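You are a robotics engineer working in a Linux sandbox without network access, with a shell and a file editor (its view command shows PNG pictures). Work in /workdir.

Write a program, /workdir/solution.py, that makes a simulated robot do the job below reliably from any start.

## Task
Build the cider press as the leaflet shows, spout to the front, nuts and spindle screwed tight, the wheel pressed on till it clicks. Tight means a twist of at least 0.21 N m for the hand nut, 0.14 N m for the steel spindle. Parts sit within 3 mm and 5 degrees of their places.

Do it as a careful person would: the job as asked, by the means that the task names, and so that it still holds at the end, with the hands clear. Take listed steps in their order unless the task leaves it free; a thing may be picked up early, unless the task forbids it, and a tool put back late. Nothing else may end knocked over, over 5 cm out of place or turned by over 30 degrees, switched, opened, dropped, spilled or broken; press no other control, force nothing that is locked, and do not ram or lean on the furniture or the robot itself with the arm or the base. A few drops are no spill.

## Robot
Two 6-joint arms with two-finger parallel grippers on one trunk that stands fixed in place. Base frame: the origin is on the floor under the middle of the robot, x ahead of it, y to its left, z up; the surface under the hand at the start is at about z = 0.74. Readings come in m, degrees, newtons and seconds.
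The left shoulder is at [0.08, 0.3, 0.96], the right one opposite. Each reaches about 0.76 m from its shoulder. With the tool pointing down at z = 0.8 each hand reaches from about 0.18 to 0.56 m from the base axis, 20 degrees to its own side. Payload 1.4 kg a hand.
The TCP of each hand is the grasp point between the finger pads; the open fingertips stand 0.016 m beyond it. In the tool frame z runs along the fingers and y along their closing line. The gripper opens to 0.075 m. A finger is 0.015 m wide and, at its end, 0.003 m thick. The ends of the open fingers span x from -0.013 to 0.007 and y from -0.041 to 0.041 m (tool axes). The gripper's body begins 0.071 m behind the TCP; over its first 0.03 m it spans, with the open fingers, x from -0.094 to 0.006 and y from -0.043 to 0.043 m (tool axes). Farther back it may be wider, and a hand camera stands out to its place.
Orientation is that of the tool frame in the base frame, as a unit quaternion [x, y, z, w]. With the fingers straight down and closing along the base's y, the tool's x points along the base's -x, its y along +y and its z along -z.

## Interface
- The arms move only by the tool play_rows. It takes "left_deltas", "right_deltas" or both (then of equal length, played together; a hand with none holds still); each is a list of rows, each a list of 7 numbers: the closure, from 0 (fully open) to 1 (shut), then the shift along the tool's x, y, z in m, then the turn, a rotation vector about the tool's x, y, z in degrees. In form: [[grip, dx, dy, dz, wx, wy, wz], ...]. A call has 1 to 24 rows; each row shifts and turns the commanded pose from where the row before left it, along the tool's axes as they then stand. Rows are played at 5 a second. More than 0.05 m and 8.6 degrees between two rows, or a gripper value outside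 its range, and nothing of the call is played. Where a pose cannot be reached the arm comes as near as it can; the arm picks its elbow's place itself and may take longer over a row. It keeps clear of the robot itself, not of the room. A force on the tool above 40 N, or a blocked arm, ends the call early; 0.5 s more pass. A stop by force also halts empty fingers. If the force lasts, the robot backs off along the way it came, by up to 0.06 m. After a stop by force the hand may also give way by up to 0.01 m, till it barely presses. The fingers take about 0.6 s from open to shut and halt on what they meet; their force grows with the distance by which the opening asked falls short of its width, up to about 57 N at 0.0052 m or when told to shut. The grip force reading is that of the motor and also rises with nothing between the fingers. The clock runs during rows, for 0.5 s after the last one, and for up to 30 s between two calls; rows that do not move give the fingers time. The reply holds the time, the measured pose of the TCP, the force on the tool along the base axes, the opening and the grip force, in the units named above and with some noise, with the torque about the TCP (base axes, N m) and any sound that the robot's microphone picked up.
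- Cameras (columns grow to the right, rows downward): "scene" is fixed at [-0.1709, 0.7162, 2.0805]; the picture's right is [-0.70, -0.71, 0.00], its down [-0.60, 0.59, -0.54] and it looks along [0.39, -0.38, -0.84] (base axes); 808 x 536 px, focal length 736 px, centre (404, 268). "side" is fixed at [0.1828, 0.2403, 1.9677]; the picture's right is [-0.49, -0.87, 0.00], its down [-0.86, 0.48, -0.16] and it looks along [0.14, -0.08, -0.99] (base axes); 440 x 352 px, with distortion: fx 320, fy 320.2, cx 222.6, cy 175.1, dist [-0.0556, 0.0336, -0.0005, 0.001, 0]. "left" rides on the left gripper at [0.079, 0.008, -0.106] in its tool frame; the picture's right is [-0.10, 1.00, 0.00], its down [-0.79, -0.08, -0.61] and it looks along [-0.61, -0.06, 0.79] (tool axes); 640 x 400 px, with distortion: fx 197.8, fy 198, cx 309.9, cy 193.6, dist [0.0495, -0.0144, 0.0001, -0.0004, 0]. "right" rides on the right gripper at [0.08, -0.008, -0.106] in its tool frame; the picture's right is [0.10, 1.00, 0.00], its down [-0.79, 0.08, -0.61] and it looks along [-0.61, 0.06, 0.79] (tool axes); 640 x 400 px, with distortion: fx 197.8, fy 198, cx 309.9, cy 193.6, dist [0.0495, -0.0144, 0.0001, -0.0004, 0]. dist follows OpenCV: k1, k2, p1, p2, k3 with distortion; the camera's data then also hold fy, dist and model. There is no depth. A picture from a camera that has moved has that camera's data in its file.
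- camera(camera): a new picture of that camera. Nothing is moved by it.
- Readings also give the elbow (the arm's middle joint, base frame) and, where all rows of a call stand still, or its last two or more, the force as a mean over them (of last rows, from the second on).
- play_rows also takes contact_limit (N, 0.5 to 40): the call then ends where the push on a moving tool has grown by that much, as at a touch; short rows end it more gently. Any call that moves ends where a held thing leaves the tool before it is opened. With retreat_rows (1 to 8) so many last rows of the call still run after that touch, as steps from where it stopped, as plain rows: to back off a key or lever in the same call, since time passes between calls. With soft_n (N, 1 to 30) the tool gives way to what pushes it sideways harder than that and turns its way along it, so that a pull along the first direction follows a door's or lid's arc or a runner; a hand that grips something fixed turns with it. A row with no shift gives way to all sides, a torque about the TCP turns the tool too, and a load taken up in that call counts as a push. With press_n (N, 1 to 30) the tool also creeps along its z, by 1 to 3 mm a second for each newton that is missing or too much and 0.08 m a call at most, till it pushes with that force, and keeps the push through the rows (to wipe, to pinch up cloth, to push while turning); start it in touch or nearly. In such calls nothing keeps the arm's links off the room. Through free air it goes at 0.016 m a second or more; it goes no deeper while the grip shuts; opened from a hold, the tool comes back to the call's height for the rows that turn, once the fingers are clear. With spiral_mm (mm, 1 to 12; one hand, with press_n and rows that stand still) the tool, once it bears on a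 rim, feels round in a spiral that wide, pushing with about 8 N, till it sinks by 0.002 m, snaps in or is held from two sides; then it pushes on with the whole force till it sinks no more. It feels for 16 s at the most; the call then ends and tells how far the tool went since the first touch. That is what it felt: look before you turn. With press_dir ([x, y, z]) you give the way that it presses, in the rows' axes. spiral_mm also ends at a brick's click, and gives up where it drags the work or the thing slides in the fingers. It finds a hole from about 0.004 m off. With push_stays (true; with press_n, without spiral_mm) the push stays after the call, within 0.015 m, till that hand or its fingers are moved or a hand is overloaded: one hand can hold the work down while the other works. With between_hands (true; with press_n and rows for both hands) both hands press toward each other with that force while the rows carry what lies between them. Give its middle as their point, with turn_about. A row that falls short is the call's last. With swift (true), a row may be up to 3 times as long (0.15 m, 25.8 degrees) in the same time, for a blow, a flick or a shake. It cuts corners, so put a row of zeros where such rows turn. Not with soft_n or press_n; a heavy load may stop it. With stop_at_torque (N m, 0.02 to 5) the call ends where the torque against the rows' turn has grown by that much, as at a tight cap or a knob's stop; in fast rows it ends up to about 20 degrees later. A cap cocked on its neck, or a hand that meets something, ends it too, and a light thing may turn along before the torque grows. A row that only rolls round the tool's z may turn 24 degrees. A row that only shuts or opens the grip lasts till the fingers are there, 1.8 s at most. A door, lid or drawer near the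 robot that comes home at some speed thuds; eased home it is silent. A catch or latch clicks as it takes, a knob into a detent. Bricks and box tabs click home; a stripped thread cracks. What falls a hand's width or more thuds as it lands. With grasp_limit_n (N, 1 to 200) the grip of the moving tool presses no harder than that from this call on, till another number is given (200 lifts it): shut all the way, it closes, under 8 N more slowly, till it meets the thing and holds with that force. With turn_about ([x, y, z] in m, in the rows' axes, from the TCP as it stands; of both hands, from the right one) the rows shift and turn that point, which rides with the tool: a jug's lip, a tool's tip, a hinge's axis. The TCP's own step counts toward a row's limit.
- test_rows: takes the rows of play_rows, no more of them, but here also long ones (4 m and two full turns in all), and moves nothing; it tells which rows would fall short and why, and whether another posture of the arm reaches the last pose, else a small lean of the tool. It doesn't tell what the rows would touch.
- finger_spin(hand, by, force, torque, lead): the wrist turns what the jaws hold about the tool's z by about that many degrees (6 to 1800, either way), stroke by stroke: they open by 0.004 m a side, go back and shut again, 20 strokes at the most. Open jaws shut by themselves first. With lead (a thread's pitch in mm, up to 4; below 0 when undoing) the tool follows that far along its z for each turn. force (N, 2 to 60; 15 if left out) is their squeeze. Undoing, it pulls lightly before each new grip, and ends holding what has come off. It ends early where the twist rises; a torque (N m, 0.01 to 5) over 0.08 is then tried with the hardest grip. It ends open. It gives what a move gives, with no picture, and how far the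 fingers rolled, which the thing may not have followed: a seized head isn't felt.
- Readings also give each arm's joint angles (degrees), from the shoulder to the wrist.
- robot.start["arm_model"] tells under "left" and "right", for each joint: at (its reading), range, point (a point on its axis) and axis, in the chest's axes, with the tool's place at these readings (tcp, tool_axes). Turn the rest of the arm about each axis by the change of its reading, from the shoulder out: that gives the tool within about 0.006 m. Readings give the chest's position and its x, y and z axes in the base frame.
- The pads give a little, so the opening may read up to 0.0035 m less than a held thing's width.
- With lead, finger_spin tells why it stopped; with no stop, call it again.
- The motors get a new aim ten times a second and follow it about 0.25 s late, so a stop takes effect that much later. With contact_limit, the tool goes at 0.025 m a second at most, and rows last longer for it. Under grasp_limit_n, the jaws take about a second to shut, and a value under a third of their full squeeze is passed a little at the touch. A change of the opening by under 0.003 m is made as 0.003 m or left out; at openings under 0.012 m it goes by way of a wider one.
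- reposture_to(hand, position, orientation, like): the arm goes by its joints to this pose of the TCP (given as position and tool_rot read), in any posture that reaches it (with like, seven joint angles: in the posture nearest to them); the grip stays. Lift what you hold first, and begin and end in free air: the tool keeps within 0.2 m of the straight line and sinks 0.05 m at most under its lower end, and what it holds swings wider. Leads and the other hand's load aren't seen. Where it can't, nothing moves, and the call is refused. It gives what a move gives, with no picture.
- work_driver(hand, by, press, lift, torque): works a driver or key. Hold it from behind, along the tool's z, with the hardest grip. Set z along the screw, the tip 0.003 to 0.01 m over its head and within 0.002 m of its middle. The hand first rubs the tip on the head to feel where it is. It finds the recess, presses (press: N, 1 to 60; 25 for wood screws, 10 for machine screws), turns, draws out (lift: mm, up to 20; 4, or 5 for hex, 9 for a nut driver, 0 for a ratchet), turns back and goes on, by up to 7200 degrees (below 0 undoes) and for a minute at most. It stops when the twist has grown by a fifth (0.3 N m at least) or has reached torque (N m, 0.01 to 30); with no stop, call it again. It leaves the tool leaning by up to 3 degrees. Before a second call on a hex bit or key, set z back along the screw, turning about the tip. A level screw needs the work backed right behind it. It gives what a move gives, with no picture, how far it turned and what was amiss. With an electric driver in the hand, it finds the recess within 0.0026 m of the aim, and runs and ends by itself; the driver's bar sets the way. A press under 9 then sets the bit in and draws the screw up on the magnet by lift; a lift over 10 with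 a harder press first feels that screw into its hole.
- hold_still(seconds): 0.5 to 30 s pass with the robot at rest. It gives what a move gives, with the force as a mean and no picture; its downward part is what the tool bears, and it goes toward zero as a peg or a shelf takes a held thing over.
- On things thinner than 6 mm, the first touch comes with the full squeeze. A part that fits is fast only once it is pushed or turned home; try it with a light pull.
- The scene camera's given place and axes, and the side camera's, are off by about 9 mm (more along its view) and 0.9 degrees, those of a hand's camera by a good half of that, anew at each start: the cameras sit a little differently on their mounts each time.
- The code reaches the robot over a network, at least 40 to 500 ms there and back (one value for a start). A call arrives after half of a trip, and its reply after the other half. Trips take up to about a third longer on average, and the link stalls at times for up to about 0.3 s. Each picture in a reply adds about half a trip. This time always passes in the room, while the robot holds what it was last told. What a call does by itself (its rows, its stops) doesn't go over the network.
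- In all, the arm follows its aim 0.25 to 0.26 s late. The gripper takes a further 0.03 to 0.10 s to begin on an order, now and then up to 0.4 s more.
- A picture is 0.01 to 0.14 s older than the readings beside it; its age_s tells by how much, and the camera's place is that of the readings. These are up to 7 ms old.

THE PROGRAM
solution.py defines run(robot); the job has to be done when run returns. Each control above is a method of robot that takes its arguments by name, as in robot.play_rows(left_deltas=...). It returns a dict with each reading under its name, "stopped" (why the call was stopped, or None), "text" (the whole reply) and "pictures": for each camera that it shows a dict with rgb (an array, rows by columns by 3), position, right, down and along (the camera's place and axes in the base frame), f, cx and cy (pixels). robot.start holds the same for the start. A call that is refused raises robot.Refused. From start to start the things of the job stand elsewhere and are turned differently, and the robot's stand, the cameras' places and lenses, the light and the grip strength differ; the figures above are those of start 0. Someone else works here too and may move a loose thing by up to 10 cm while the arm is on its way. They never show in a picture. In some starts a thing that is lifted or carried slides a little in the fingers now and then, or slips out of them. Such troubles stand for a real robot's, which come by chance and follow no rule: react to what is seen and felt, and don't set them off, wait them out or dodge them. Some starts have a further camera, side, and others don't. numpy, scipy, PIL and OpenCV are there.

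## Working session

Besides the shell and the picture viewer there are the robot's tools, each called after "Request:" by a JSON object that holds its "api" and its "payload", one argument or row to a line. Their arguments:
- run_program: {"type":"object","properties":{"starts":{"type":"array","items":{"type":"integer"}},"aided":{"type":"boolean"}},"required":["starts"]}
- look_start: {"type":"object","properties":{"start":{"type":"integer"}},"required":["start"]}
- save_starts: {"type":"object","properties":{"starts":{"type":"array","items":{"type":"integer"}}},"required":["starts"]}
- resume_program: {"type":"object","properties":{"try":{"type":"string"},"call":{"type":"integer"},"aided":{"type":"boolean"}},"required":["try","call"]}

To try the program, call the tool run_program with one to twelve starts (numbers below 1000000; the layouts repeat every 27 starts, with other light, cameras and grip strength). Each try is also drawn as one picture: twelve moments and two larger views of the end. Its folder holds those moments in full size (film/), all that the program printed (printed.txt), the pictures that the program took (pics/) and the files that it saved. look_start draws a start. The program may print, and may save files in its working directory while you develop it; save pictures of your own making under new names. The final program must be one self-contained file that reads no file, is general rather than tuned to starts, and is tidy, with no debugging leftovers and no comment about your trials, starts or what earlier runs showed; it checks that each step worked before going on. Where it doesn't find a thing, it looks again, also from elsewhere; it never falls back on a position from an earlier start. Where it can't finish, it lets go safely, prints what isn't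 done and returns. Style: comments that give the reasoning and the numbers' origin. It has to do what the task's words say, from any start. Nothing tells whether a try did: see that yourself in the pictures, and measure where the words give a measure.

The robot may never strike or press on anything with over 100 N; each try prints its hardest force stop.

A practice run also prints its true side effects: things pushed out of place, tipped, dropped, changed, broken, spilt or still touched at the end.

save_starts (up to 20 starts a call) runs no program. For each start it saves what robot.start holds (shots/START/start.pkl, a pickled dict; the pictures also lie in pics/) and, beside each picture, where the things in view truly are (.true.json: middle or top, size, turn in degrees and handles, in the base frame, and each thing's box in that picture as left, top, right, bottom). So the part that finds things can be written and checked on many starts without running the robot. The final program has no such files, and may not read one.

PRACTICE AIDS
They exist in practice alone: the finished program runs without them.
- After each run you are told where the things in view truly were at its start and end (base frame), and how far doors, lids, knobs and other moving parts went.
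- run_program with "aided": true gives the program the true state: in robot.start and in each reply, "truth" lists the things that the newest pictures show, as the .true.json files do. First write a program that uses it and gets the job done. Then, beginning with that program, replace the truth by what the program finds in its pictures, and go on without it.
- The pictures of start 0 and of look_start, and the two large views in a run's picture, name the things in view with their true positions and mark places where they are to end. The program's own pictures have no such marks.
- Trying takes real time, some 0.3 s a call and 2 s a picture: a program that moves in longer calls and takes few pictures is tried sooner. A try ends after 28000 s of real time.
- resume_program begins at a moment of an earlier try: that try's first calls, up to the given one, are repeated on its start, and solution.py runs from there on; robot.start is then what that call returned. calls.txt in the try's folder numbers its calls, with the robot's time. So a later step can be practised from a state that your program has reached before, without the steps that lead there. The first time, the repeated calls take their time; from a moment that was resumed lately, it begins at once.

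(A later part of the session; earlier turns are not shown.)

```bash
cd /workdir; awk '/-- fit 8 /{p=1} p{print}' runs/048_start380/log.txt | cut -c1-150 | head -70
```

```text
-- fit 8 stave call 403 t 850.6
    direct stave 1.6 403  F [-0.1 -0.5 -0.3] w24.1   
    take stave right grip 0 tilt 48 at [ 0.42 -0.22  0.8 ] None
  #409 r cam 0.6mm 0.12° (0.2s) bas94/153
  #412 r cam 0.8mm 0.17° (0.2s) bas96/158
  #415 r cam 0.3mm 0.11° (0.1s) bas90/159
!! call 421 play_rows heard None stopped stopped in row 18 (right hand): the held thing left the tool; the commanded pose is now the measured one
While fitting the stave: the right arm was stopped: stopped in row 18 (right hand): the held thing left the tool; the commanded pose is now the measur
== snap t0422 call 422 t 895.9
  #434 l cam 1.1mm 0.10° (0.2s) bas98/99
  #438 l cam 0.8mm 0.18° (0.2s) bas96/75
  #442 l cam 0.5mm 0.10° (0.2s) bas95/98 sta38/108
  #445 l cam 0.3mm 0.24° (0.2s) bas99/148
  #449 l cam 0.9mm 0.15° (0.2s) bas98/126 sta35/57
    find stave 0.00 [0.54 0.14 0.82] tilt 90 False 449  F [ 0.7 -0.8 -0.6] w75.1 m35/57  
    find stave 0.00 [0.54 0.14 0.82] tilt 90 False 449  F [ 0.7 -0.8 -0.6] w75.1 m35/57  
  #452 l cam 2.1mm 0.20° (0.2s) bas97/179 sta32/46
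    find stave 0.00 [0.54 0.14 0.82] tilt 100 False 455  F [0.2 0.4 0.6] w75.1 m32/46  
    find stave 0.00 [0.54 0.14 0.82] tilt 101 False 455  F [0.2 0.4 0.6] w75.1 m32/46  
  #458 l cam 1.1mm 0.24° (0.2s) bas95/213
  #461 l cam 0.6mm 0.19° (0.2s) bas98/184
  #464 l cam 1.2mm 0.15° (0.2s) bas97/158
  #467 l cam 0.6mm 0.18° (0.2s) bas97/162
  #470 l cam 0.6mm 0.07° (0.1s) bas100/69
  #475 r cam 0.6mm 0.18° (0.2s) bas97/187
  #479 r cam 0.5mm 0.21° (0.2s) bas95/112 sta42/19
  #482 r cam 0.7mm 0.13° (0.2s) bas97/151
  #485 r cam 0.9mm 0.22° (0.2s) bas94/76
  #488 r cam 0.8mm 0.10° (0.2s) bas94/173
    find stave 0.30 [0.54 0.14 0.82] tilt 98 False 488  F [ 0.2 -0.1 -1.6] w75.1 m76/21  
    find stave 0.00 [0.54 0.14 0.82] tilt 91 False 488  F [ 0.2 -0.1 -1.6] w75.1 m76/21  
While fitting the stave: the stave was not found.
== snap t0488 call 488 t 1034.7
  #498 l cam 0.7mm 0.10° (0.2s) bas100/96
  #502 l cam 0.3mm 0.25° (0.2s) bas98/87 sta31/85
  #505 l cam 0.9mm 0.25° (0.2s) bas98/118 sta40/101
    find stave 0.00 [0.54 0.14 0.82] tilt 90 False 507  F [-0.1 -0.7  0.4] w75.1 m40/101  
    find stave 0.00 [0.54 0.14 0.82] tilt 90 False 507  F [-0.1 -0.7  0.4] w75.1 m40/101  
  #511 l cam 0.7mm 0.31° (0.2s) bas98/213 sta29/44
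    find stave 0.00 [0.54 0.14 0.82] tilt 103 False 514  F [0.1 0.8 0.4] w75.1 m29/44  
    find stave 0.00 [0.54 0.14 0.82] tilt 90 False 514  F [0.1 0.8 0.4] w75.1 m29/44  
  #517 l cam 0.5mm 0.25° (0.2s) bas97/195
  #520 l cam 0.5mm 0.13° (0.1s) bas100/41
  #523 l cam 1.1mm 0.14° (0.1s) bas91/93
  #526 l cam 1.4mm 0.24° (0.1s) 
  #529 l cam 0.6mm 0.17° (0.1s) 
  #534 r cam 1.0mm 0.26° (0.2s) bas86/199
  #537 r cam 1.2mm 0.28° (0.1s) bas100/24
  #540 r cam 1.1mm 0.16° (0.1s) bas93/30
  #543 r cam 1.4mm 0.05° (0.1s) 
  #546 r cam 0.9mm 0.26° (0.1s) 
    find stave 0.23 [0.53 0.13 0.82] tilt 90 False 546  F [-0.9 -0.3 -0.4] w75.1 m0/0  
    find stave 0.00 [0.53 0.13 0.82] tilt 92 False 546  F [-0.9 -0.3 -0.4] w75.1 m0/0  
While fitting the stave: the stave was not found.
== snap t0546 call 546 t 1156.4
  #556 l cam 1.0mm 0.13° (0.2s) bas100/96 sta38/89
  #560 l cam 0.8mm 0.12° (0.2s) bas98/88 sta16/54
  #563 l cam 1.2mm 0.35° (0.2s) bas97/117 sta30/71
    find stave 0.00 [0.54 0.14 0.82] tilt 90 False 563  F [-0.7  0.2 -0.7] w75.1 m30/71  
    find stave 0.00 [0.54 0.14 0.82] tilt 91 False 563  F [-0.7  0.2 -0.7] w75.1 m30/71  
  #566 l cam 1.1mm 0.16° (0.2s) bas98/219 sta20/59
  #569 l cam 0.6mm 0.25° (0.2s) bas99/222
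    find stave 0.00 [0.53 0.13 0.82] tilt 99 False 569  F [-0.2 -0.5  1.1] w75.1 m58/43  
    find stave 0.00 [0.53 0.13 0.82] tilt 90 False 569  F [-0.2 -0.5  1.1] w75.1 m58/43  
  #572 l cam 0.4mm 0.13° (0.2s) bas99/132
  #575 l cam 0.7mm 0.09° (0.2s) bas96/129 sta26/15
  #578 l cam 0.8mm 0.11° (0.1s) bas98/125
  #581 l cam 0.9mm 0.09° (0.1s) bas100/41
  #584 l cam 0.3mm 0.06° (0.1s) bas100/25
  #589 r cam 0.6mm 0.12° (0.2s) bas94/178 sta33/42
```

View /workdir/runs/048_start380/film.png

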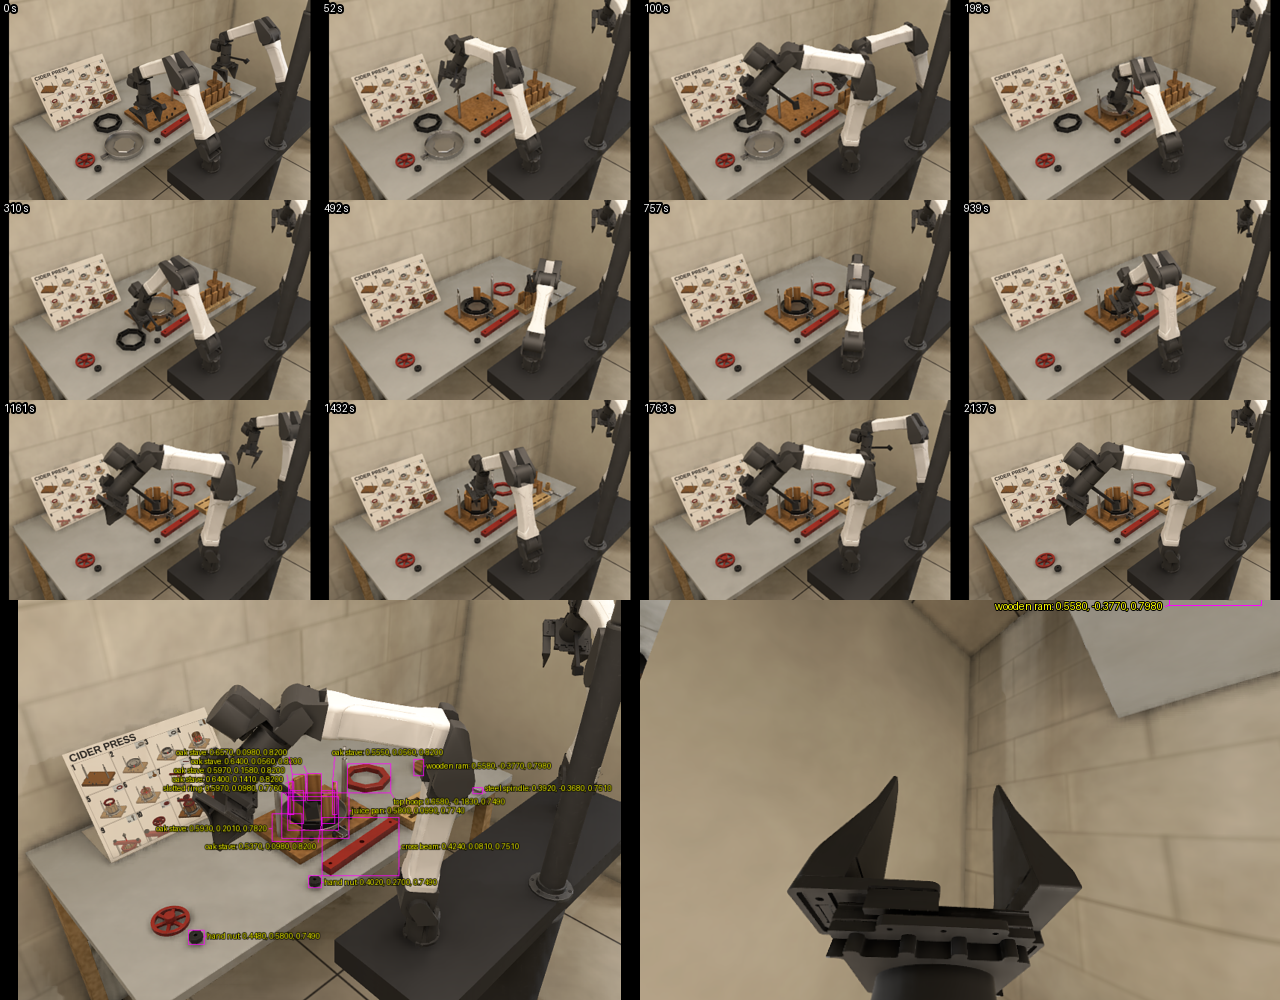

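```bash
cd /workdir; ls; wc -l dev/src/*.py
```

```text
__pycache__
dev
montage.py
pics
runs
shots
solution.py
start0
tmp
     7 dev/src/00_head.py
   262 dev/src/10_geometry.py
   114 dev/src/20_robot.py
   117 dev/src/30_parts.py
   273 dev/src/40_vision.py
   282 dev/src/50_arm.py
   286 dev/src/60_world.py
   167 dev/src/65_search.py
   124 dev/src/70_routes.py
    72 dev/src/75_holds.py
   233 dev/src/80_survey.py
   343 dev/src/85_handling.py
   238 dev/src/87_fetching.py
    79 dev/src/88_screwing.py
   196 dev/src/90_building.py
  2793 total
```

```bash
cd /workdir/dev; cat src/65_search.py src/80_survey.py
```

```text
# --------------------------------------------------------------------------------------
# Finding things anywhere on the table, from pictures laid out as if seen from above.
# --------------------------------------------------------------------------------------

CELL = 0.003
# A chart reaches this far beyond where things are sought: half the beam and its surroundings.
RIM = 0.165


def pattern(shape, rest):
    """Points to know a lying shape by: on its upper edges (with their directions), within it, and beside it."""
    corners = apply(rest, shape.corners)
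    x, y = np.meshgrid(*(np.arange(corners[:, k].min() - 0.012, corners[:, k].max() + 0.012, 0.0015) for k in (0, 1)),
                       indexing="ij")
    above = shift(z=TABLE_Z + 4)
    rays = unit(np.stack([x, y, np.full(x.shape, -4.0)], -1).reshape(-1, 3))
    depth = first_hits(above, rays, [(shape, moved(rest, TABLE_Z * UP))])[0]
    height = np.maximum(4 + depth * rays[:, 2], 0).reshape(x.shape).astype(np.float32)
    top = cv2.dilate(height, np.ones((3, 3)))
    slope = [cv2.GaussianBlur(part, (0, 0), 1) for part in np.gradient(height)]
    brink = (top - height > 0.0035) & (np.hypot(*slope) > 0.0005)
    beside = (cv2.dilate(height, np.ones((13, 13))) > 0.002) & (cv2.dilate(height, np.ones((7, 7))) < 0.002)
    rng = np.random.default_rng(0)

    def some(mask, count, *columns):
        return rng.permutation(np.stack([column[mask] for column in columns], 1))[:count]

    within = rng.permutation(apply(rest, shape.cloud))[:20]
    return (some(brink, 130, x, y, top, np.degrees(np.arctan2(slope[1], slope[0]))),
            np.vstack([some(cv2.erode(height, np.ones((3, 3))) > 0.002, 40, x, y, height), within]),
            some(beside, 50, x, y, np.minimum(cv2.dilate(height, np.ones((13, 13))), 0.03) / 2))


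def propped(shape, pose, scene):
    """A lying shape that pokes into other things, tipped up about its far end till it rests on them."""
    points = apply(pose, shape.cloud)
    inside = gaps_to(points, scene, 0.001) < -0.001
    if inside.any():
        end = points[size(points - points[inside].mean(0)).argmax()]
        axis = unit(np.cross(points[inside].mean(0) - end, UP))
        for angle in range(2, 50, 2):
            tipping = shift(*end) @ from_step(np.r_[0, 0, 0, angle * axis]) @ shift(*-end)
            if gaps_to(apply(tipping, points), scene, 0.001).min() > -0.001:
                return tipping @ pose
    return pose


def overhanging(pose):
    """A lying spindle, tipped about its collar as it is when its thread hangs over the table's edge."""
    collar, axis = apply(pose, SPINDLE.grips[0].pose[:3, 3]), unit(np.cross(UP, pose[:3, 2]))
    return shift(*collar) @ from_step(np.r_[0, 0, 0, (66 - lean_of(pose)) * axis]) @ shift(*-collar) @ pose


class Chart:
    """A stretch of table as several pictures show it, at any height.  Known things are left blank."""

    def __init__(self, shots, known, middle, half):
        self.x, self.y = (np.arange(middle[k] - half[k] - RIM, middle[k] + half[k] + RIM, CELL) for k in (0, 1))
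        self.shots, self.levels = shots, {}
        self.sources = [(shot.picture, shot.picture.uncovered(known + shot.aim())) for shot in shots]

    def level(self, stuff, height):
        """At this height: how much each cell looks like the stuff, and the edges there as a doubled angle."""
        height = round(height / 0.005) * 0.005 if height < 0.035 else round(height / 0.015) * 0.015
        if (stuff, height) not in self.levels:
            sums, total = 0, 0.15
            x, y = np.meshgrid(self.x[::4], self.y[::4], indexing="ij")
            for picture, uncovered in self.sources:
                seen = apply(inverse(picture.pose), np.stack([x, y, np.full(x.shape, TABLE_Z + height)], -1))
                coarse = np.dstack([picture.pixels(seen), (0.3 / size(seen)) ** 3 * (seen[..., 2] > 0.05)])
                fine = cv2.warpAffine(coarse.astype(np.float32), np.eye(2, 3) * 4, (len(self.y), len(self.x)))
                weight = fine[..., 2] * picture.inside(fine[..., :2]) * picture.sample(fine[..., :2], uncovered)
                look = picture.sample(fine[..., :2], picture.likeness(stuff))
                along_x, along_y = (cv2.Sobel(look, -1, k, 1 - k) / 4 for k in (0, 1))
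                square = along_x ** 2 + along_y ** 2
                edges = np.stack([along_x ** 2 - along_y ** 2, 2 * along_x * along_y]) / (square + 0.08)
                sums = sums + weight * np.vstack([[square / (square + 0.15) if stuff == STEEL else look], edges])
                total = total + weight
            self.levels[stuff, height] = sums / total
        return self.levels[stuff, height]

    def scores(self, shape, rest, yaws):
        """For each yaw, how well a shape that lies in this way matches with its origin at each cell."""
        brink, within, beside = pattern(shape, rest)
        rim = int(RIM / CELL)
        for yaw in yaws:
            score = 0
            for points, share in ((brink, None), (within, 1), (beside, -1)):
                for point, (i, j) in zip(points, np.round(apply(turn_z(yaw), points[:, :3])[:, :2] / CELL).astype(int)):
                    layers = self.level(shape.stuff[0], point[2])[:, rim + i:i - rim, rim + j:j - rim]
                    if share is None:
                        angle = np.radians(2 * (point[3] + yaw))
                        score += layers[1] * float(np.cos(angle) / len(points))
                        score += layers[2] * float(np.sin(angle) / len(points))
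                    else:
                        score += layers[0] * (share / len(points))
            yield score

    def ranking(self, kind, rests, known):
        """Poses at which a kind of thing may lie, the best match first, off the places that known things take up."""
        rim = int(RIM / CELL)
        cells = np.stack(np.meshgrid(self.x, self.y, TABLE_Z, indexing="ij"), -1)[:, :, 0]
        props = gaps_to(cells.reshape(-1, 3) + 0.005 * UP, known, 0.01).reshape(cells.shape[:2]) < 0.01
        cells, sought, poses = cells[rim:-rim, rim:-rim], BOWL if kind is PAN else kind, []
        left, which = -np.inf, 0
        for rest in rests:
            period = 360 / sought.turns if rest[2, 2] > 0.99 else 360
            # From one yaw to the next the thing's far end moves by about three cells.
            count = 1 if period <= 360 / ROUND else int(np.ceil(period * kind.shape.radius / 0.5))
            yaws = np.arange(count) * period / count
            for yaw, score in zip(yaws, self.scores(sought.shape, rest, yaws)):
                poses.append(turn_z(yaw) @ rest)
                if kind is SPINDLE and rest is not kind.rests[0]:
                    # It can lean so steeply only with its collar on something.
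                    i, j = np.round(apply(poses[-1], kind.grips[0].pose[:3, 3])[:2] / CELL).astype(int)
                    score = score - ~props[rim + i:i - rim, rim + j:j - rim]
                left, which = np.maximum(left, score), np.where(score > left, len(poses) - 1, which)
        middles = cells + apply(np.array(poses), [kind.shape.middle])[which, 0] * [1, 1, 0]
        if kind is SPINDLE:
            # Any lines look like steel, as do those of the leaflet.  Beyond 0.65 m no hand could take it anyway.
            left -= np.min([size((middles - shoulder(hand)[:3, 3])[..., :2]) for hand in SIDE], 0) > 0.65
        for shape, pose in known:
            left -= (np.abs(apply(inverse(pose), middles) - shape.middle) < 0.7 * shape.half)[..., :2].all(-1) \
                * (size(middles - apply(pose, shape.middle)) < shape.radius + 0.03) * (shape is not BASE.shape)
        while True:
            cell = np.unravel_index(left.argmax(), left.shape)
            pose = poses[which[cell]]
            if kind is PAN:
                # The spout is too small a part of the pan to be matched with the rest.
                yaws = np.arange(0, 360, 3)
                pose = turn_z(yaws[np.argmax([spout[cell] for spout in self.scores(SPOUT.shape, kind.rests[0], yaws)])])
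            pose = moved(pose, cells[cell])
            yield propped(kind.shape, pose, known) if kind is SPINDLE else pose
            left = left - (size(middles - middles[cell]) < 0.012 + 0.1 * kind.shape.radius)

    def try_out(self, kind, pose, known, rng):
        """Fit a guess to the edges in the nearest pictures: the share of its outline that they bear out, and the pose."""
        middle = apply(pose, kind.shape.middle)
        carry = carry_step(inverse(pose) @ shift(*middle)) * spread_of(pose)
        cov, error, borne, points = carry @ carry.T, 25 * FIT_ERROR, 0, 20
        shots = [shot for shot in self.shots if shot.picture.inside(shot.picture.pixels(apply(inverse(shot.picture.pose), middle)))]
        shots = sorted(shots, key=lambda shot: size(shot.picture.pose[:3, 3] - middle))[:6]
        for k, shot in enumerate(2 * shots):
            match = Match(shot.picture, [(kind.shape, pose)] + known + shot.aim(), 0, 1.5 * cov + error, rng)
            if match.share > 0.35:
                gain = match.gain(cov, np.eye(6), error)
                pose, cov = pose @ from_step(gain @ match.pull), cov - gain @ match.firm @ cov
            if k >= len(shots):
                borne, points = borne + match.share * match.points, points + match.points
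        sunk = gaps_to(apply(pose, kind.shape.cloud), known, 0.001).min() < -0.005
        # The fit may also have slid onto a like thing that is known already.
        twice = any(shape is kind.shape and size((other - pose)[:3] @ (*shape.middle, 1)) < 0.008 for shape, other in known)
        return borne / points * (not sunk and not twice), pose

    def likely(self, kind, rests, known, rng):
        """Where a kind of thing may lie: pairs of share and pose, the best first.  The chart alone is easily misled."""
        guesses, least = [], 4 if len(rests) > 1 else 1
        for pose in itertools.islice(self.ranking(kind, rests, known), 20 if kind is SPINDLE else 8):
            guesses.append(self.try_out(kind, pose, known, rng))
            if len(guesses) >= least and max(share for share, _ in guesses) > 0.75:
                break
        guesses.sort(key=lambda guess: -guess[0])
        if kind is SPINDLE:
            # The table's edge can only be in front of all other things.
            front = min(apply(pose, shape.corners)[:, 0].min() for shape, pose in known)
            guesses += [self.try_out(kind, overhanging(pose), known, rng) for _, pose in guesses[:5] if pose[0, 3] < front]
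        return sorted(guesses, key=lambda guess: -guess[0])
# --------------------------------------------------------------------------------------
# Getting about, and getting to know the table.
# --------------------------------------------------------------------------------------

# High up and out to its own side, an arm is in nobody's way or view.
PARKED = {hand: np.array([52 * side, -8, 85, 55, 0, 0]) for hand, side in SIDE.items()}


def missing(thing):
    thing.lost = True
    return Trouble(f"the {thing.kind.name} is not where it was")


class Bench:
    def __init__(self, robot):
        self.arms = [Arm(robot, hand) for hand in SIDE]
        self.world = World(self.arms)
        self.rng = np.random.default_rng(0)
        # A fit to a picture that breaks down in its numbers (a ValueError) is a mishap like any other.
        self.mishaps = (Trouble, robot.Refused, ValueError)
        # All that is taken for granted of the base: it stands somewhere within reach, about square to the robot.
        self.base = self.world.add(BASE, shift(0.57, 0.05, TABLE_Z), (0.08, 0.14, 0.0001, 0.01, 0.01, 8))

    def look(self, arm):
        return self.world.look(arm)

    def obstacles(self, arm, without=()):
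        return self.world.scene([arm.held, *without]) + self.world.other(arm).outline()

    def can_go(self, arm, joints, opening=None):
        """Go to a posture by a free way if there is one.  The wrist trails by up to 0.02 m at full pace."""
        arm.pin()
        opening = arm.opening if opening is None else opening
        width = max(opening, arm.width) if arm.held is None else arm.width
        for spare, pace in ((0.03, 1.0), (0.015, 0.6), (0.008, 0.45), (0.004, 0.3)):
            stops = route(arm, joints, self.obstacles(arm), width, spare, self.rng)
            if stops is not None:
                arm.follow(stops, pace if arm.held is None else min(pace, 0.7), opening=opening)
                return True
        return False

    def go(self, arm, joints, opening=None):
        if not self.can_go(arm, joints, opening):
            raise Trouble(f"no free way was found for the {arm.hand} arm")

    def is_parked(self, arm):
        return travel(arm.joints, PARKED[arm.hand]) < 0.5

    def park(self, arm):
        if not self.is_parked(arm):
            self.go(arm, PARKED[arm.hand])

    def view(self, arm, target, distance, unlike=(), across=None):
        """A picture of a place, or None if this arm cannot see it."""
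        for farther in (1, 1.2, 1.45):
            joints = viewpoint(arm, np.asarray(target), distance * farther, self.obstacles(arm), self.rng, unlike, across)
            if joints is not None and self.can_go(arm, joints, WIDEST if arm.held is None else None):
                return Shot(arm, self.world.other(arm))
        return None

    def get_clear(self, arm):
        """After a mishap: open an empty hand and draw it back, then go straight up till there is room."""
        arm.halt()
        tool = arm.tool()
        if arm.held is None and arm.opening == 0:
            arm.set_fingers(arm.width + 0.012)
        if arm.held is None and np.isfinite(strain(arm.joints_to(tool @ shift(z=-STANDOFF)))):
            arm.follow(arm.line(tool := tool @ shift(z=-STANDOFF)), 0.3)
        heights = np.arange(0.03, 0.14, 0.01)
        joints = arm.joints_to(moved(tool, heights[:, None] * UP))
        room = clearance(arm, joints, arm.width, self.obstacles(arm), 0.01, arm.cargo())
        room = np.where(np.isfinite(strain(joints)), np.minimum(room, 1), -np.inf)
        if np.isfinite(room.max()):
            arm.follow(arm.line(arm.tool(joints[room.argmax()])), 0.2, free=False)

    def views_of(self, target, distance, seen):
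        """Pictures of a place from ever new sides, by the nearer arm if it can.  `seen` gathers them."""
        for arm in sorted(self.arms, key=lambda arm: size(target - shoulder(arm.hand)[:3, 3]) + (arm.held is not None)):
            for _ in range(3):
                if size(target - shoulder(arm.hand)[:3, 3]) > 0.85 + distance / 2:
                    break
                self.park(self.world.other(arm))
                shot = self.view(arm, target, distance, [shot.joints for shot in seen if shot.arm is arm])
                if shot is None:
                    break
                self.world.absorb(shot)
                seen.append(shot)
                yield shot

    def confirm(self, thing, seen):
        """Whether close pictures show a thing where it is thought to be: one of them plainly, or two fairly."""
        margin = -0.1
        for _ in itertools.islice(self.views_of(thing.middle(), 0.18 + 0.6 * thing.kind.shape.radius, seen), 3):
            margin += min(thing.points / 30, 1) * (thing.match - thing.least - 0.15)
            if not -0.3 < margin < 0.05:
                break
        return margin >= 0.05 and (thing.kind is not PAN or self.find_spout(thing, seen))

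    def find_spout(self, pan, seen):
        """Whether pictures show the pan's spout plainly.  The bowl alone looks alike in eight turns."""
        turns, allowed = turn_z(np.arange(0, 360, 5)), np.diag(np.array([0.0007, 0.0007, 0.0005, 0.2, 0.2, 2]) ** 2)
        borne, points = np.zeros((2, len(turns)))
        shots = [shot for shot in seen if size(shot.picture.pose[:3, 3] - pan.middle()) < 0.45]
        for _ in range(8):
            for shot in shots:
                others = [(BOWL.shape, pan.pose)] + self.world.scene([pan]) + shot.aim()
                for k, pose in enumerate(pan.pose @ turns):
                    match = Match(shot.picture, [(SPOUT.shape, pose)] + others, 0, allowed, self.rng)
                    borne[k], points[k] = borne[k] + match.share * match.points, points[k] + match.points
            # The spout has about 0.7 of its outline borne out, a bare stretch of the wall 0.4 at the most.
            shares = borne / (points + 20)
            if shares.max() > 0.55:
                if 1 < shares.argmax() < len(turns) - 1:
                    self.world.put(pan, pan.pose @ turns[shares.argmax()], SEEN_FROM_AFAR)
                return True
            # A stretch that no picture has shown yet is as good a guess as a fair match.
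            guess = turns[((borne + 10) / (points + 20)).argmax()]
            shots = list(itertools.islice(self.views_of(apply(pan.pose @ guess, SPOUT.shape.middle), 0.25, seen), 1))
        return False

    def find(self, thing):
        """Look for a thing: where it was, then round that place, then all over the table."""
        if thing.carrier() is not thing:
            self.find(thing.carrier())
        kind, before, on, last, shots = thing.kind, thing.pose, thing.on, thing.middle(), []
        group = [thing, *self.world.riders(thing)]
        if kind is RACK and len(group) > 1:
            kind = rack_with([scaled(inverse(before) @ each.pose, 1 / MM) for each in group[1:]], 1)
        self.world.loosen(thing, NUDGED)
        found = not thing.fallen and self.confirm(thing, shots)
        for middle, half in ((last, (0.14, 0.14)), (last, (0.2, 0.2)), self.whole_table()):
            if found:
                break
            self.world.put(thing, before, ASKEW, on=on)
            if middle is last:
                list(itertools.islice(self.views_of(last * [1, 1, 0] + TABLE_Z * UP, 0.2 + half[0], shots), 2))
            else:
                shots += [shot for arm in self.arms for shot in self.look_over(arm)]
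            if not shots:
                continue
            known = self.world.scene(group)
            chart = Chart(shots, known, middle, half)
            # From above some things look alike either way up, and one that has not fallen hardly lies another way.
            guesses = chart.likely(kind, kind.rests, known, self.rng)[:2]
            for fall in kind.falls:
                share, pose = chart.likely(kind, [fall], known, self.rng)[0]
                guesses.append((share - (0.02 if thing.fallen else 0.15), pose))
            for share, pose in sorted(guesses, key=lambda guess: -guess[0])[:2]:
                if not found and share > thing.least:
                    self.world.put(thing, pose, spread_of(pose))
                    found = self.confirm(thing, shots)
                    thing.seated &= not found
                self.report("find %s %.2f %s tilt %.0f %s" % (kind.name, share, thing.middle().round(3), lean_of(pose), found), thing, None, self.arms[0])
        for each in group:
            each.misses = 0
        if not found:
            self.world.put(thing, before, ASKEW, on=on)
            thing.lost |= thing.seated
            raise Trouble(f"the {kind.name} was not found")
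        thing.lost = thing.fallen = False

    def calibrate(self, arm):
        """Learn an arm's errors from the fixed base, seen in postures as unlike as can be."""
        # The base is still bare, so a picture counts only if it shows nearly all the edges that it should.
        shots, good, usual, self.base.least = [], 0, self.base.least, 0.72
        for _ in range(14):
            target = self.base.pose[:3, 3] + self.rng.normal(0, 0.03 if good else 0.06, 3) * [1, 1, 0]
            shot = self.view(arm, target, 0.43 if good < 2 else 0.38, [shot.joints for shot in shots])
            if shot is not None:
                shots.append(shot)
                if good >= 3 or self.world.steer(shot, self.base):
                    self.world.absorb(shot)
                    good += self.base.confirmed()
            if good == 5:
                self.base.least = usual
                return shots
        raise Trouble(f"the {arm.hand} camera did not find the base")

    def whole_table(self):
        """Middle and half sizes of the stretch of table round the base that an arm could reach."""
        return self.base.pose[:3, 3] - (0.03, 0, 0), (0.26, 0.64)

    def look_over(self, arm):
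        """Pictures of the arm's own half of the table, each so far ahead of the base and to the side of it."""
        shots = []
        self.park(self.world.other(arm))
        for ahead, aside in ((-0.17, 0.05), (-0.13, 0.27), (0.1, 0.25), (0.05, 0.47), (-0.13, 0.47)):
            shot = self.view(arm, self.base.pose[:3, 3] + [ahead, aside * SIDE[arm.hand], 0], 0.37)
            if shot is not None:
                self.world.absorb(shot)
                shots.append(shot)
        return shots

    def add(self, kind, pose):
        if kind is FULL_RACK:
            rack = self.world.add(RACK, pose, SEEN_FROM_AFAR)
            for slot in RACK_SLOTS:
                self.world.add(STAVE, pose @ scaled(slot, MM), SEATED, on=rack)
        else:
            self.world.add(kind, pose, spread_of(pose))

    def table_outline(self):
        """What is surely table: all that lies between the things.  The spindle may have rolled over the edge."""
        corners = [apply(thing.pose, thing.kind.shape.corners) for thing in self.world.things if thing.kind is not SPINDLE]
        return ConvexHull(np.vstack(corners)[:, :2]).equations

    def survey(self):
        shots = []
        for arm in self.arms:
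            # Back and up is free: the arm came from there, and the rods stand farther out.
            arm.pin(moved(arm.read, (-0.04, 0, 0.11)))
        for arm in self.arms:
            self.park(self.world.other(arm))
            shots += self.calibrate(arm) + self.look_over(arm)
        self.world.anchor(self.base)
        # Steel is grey like the table and known only by edges, so it is sought when the rest can be left out.
        for kinds in ((FULL_RACK, BEAM, HOOP, RING, RAM, WHEEL, CUP, NUT, NUT), (PAN,), (SPINDLE,)):
            chart = Chart(shots, self.world.scene(), *self.whole_table())
            for kind in kinds:
                share, pose = chart.likely(kind, kind.rests, self.world.scene(), self.rng)[0]
                self.add(kind, pose)
                # True finds have shares of about 0.7 to 0.95, false ones up to 0.6.
                self.world.things[-1].lost = share < 0.7 and kind not in (FULL_RACK, CUP)
                self.report("%s %.2f" % (kind.name, share), None, None, self.arms[0])
            for shot in shots:
                self.world.absorb(shot)
        for thing in self.world.things:
            thing.misses = 0
        for arm in self.arms:
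            arm.floor = TABLE_Z
        self.table = self.table_outline()
        pan, = self.world.all_of(PAN)
        pan.lost = pan.lost or not self.find_spout(pan, shots)
```

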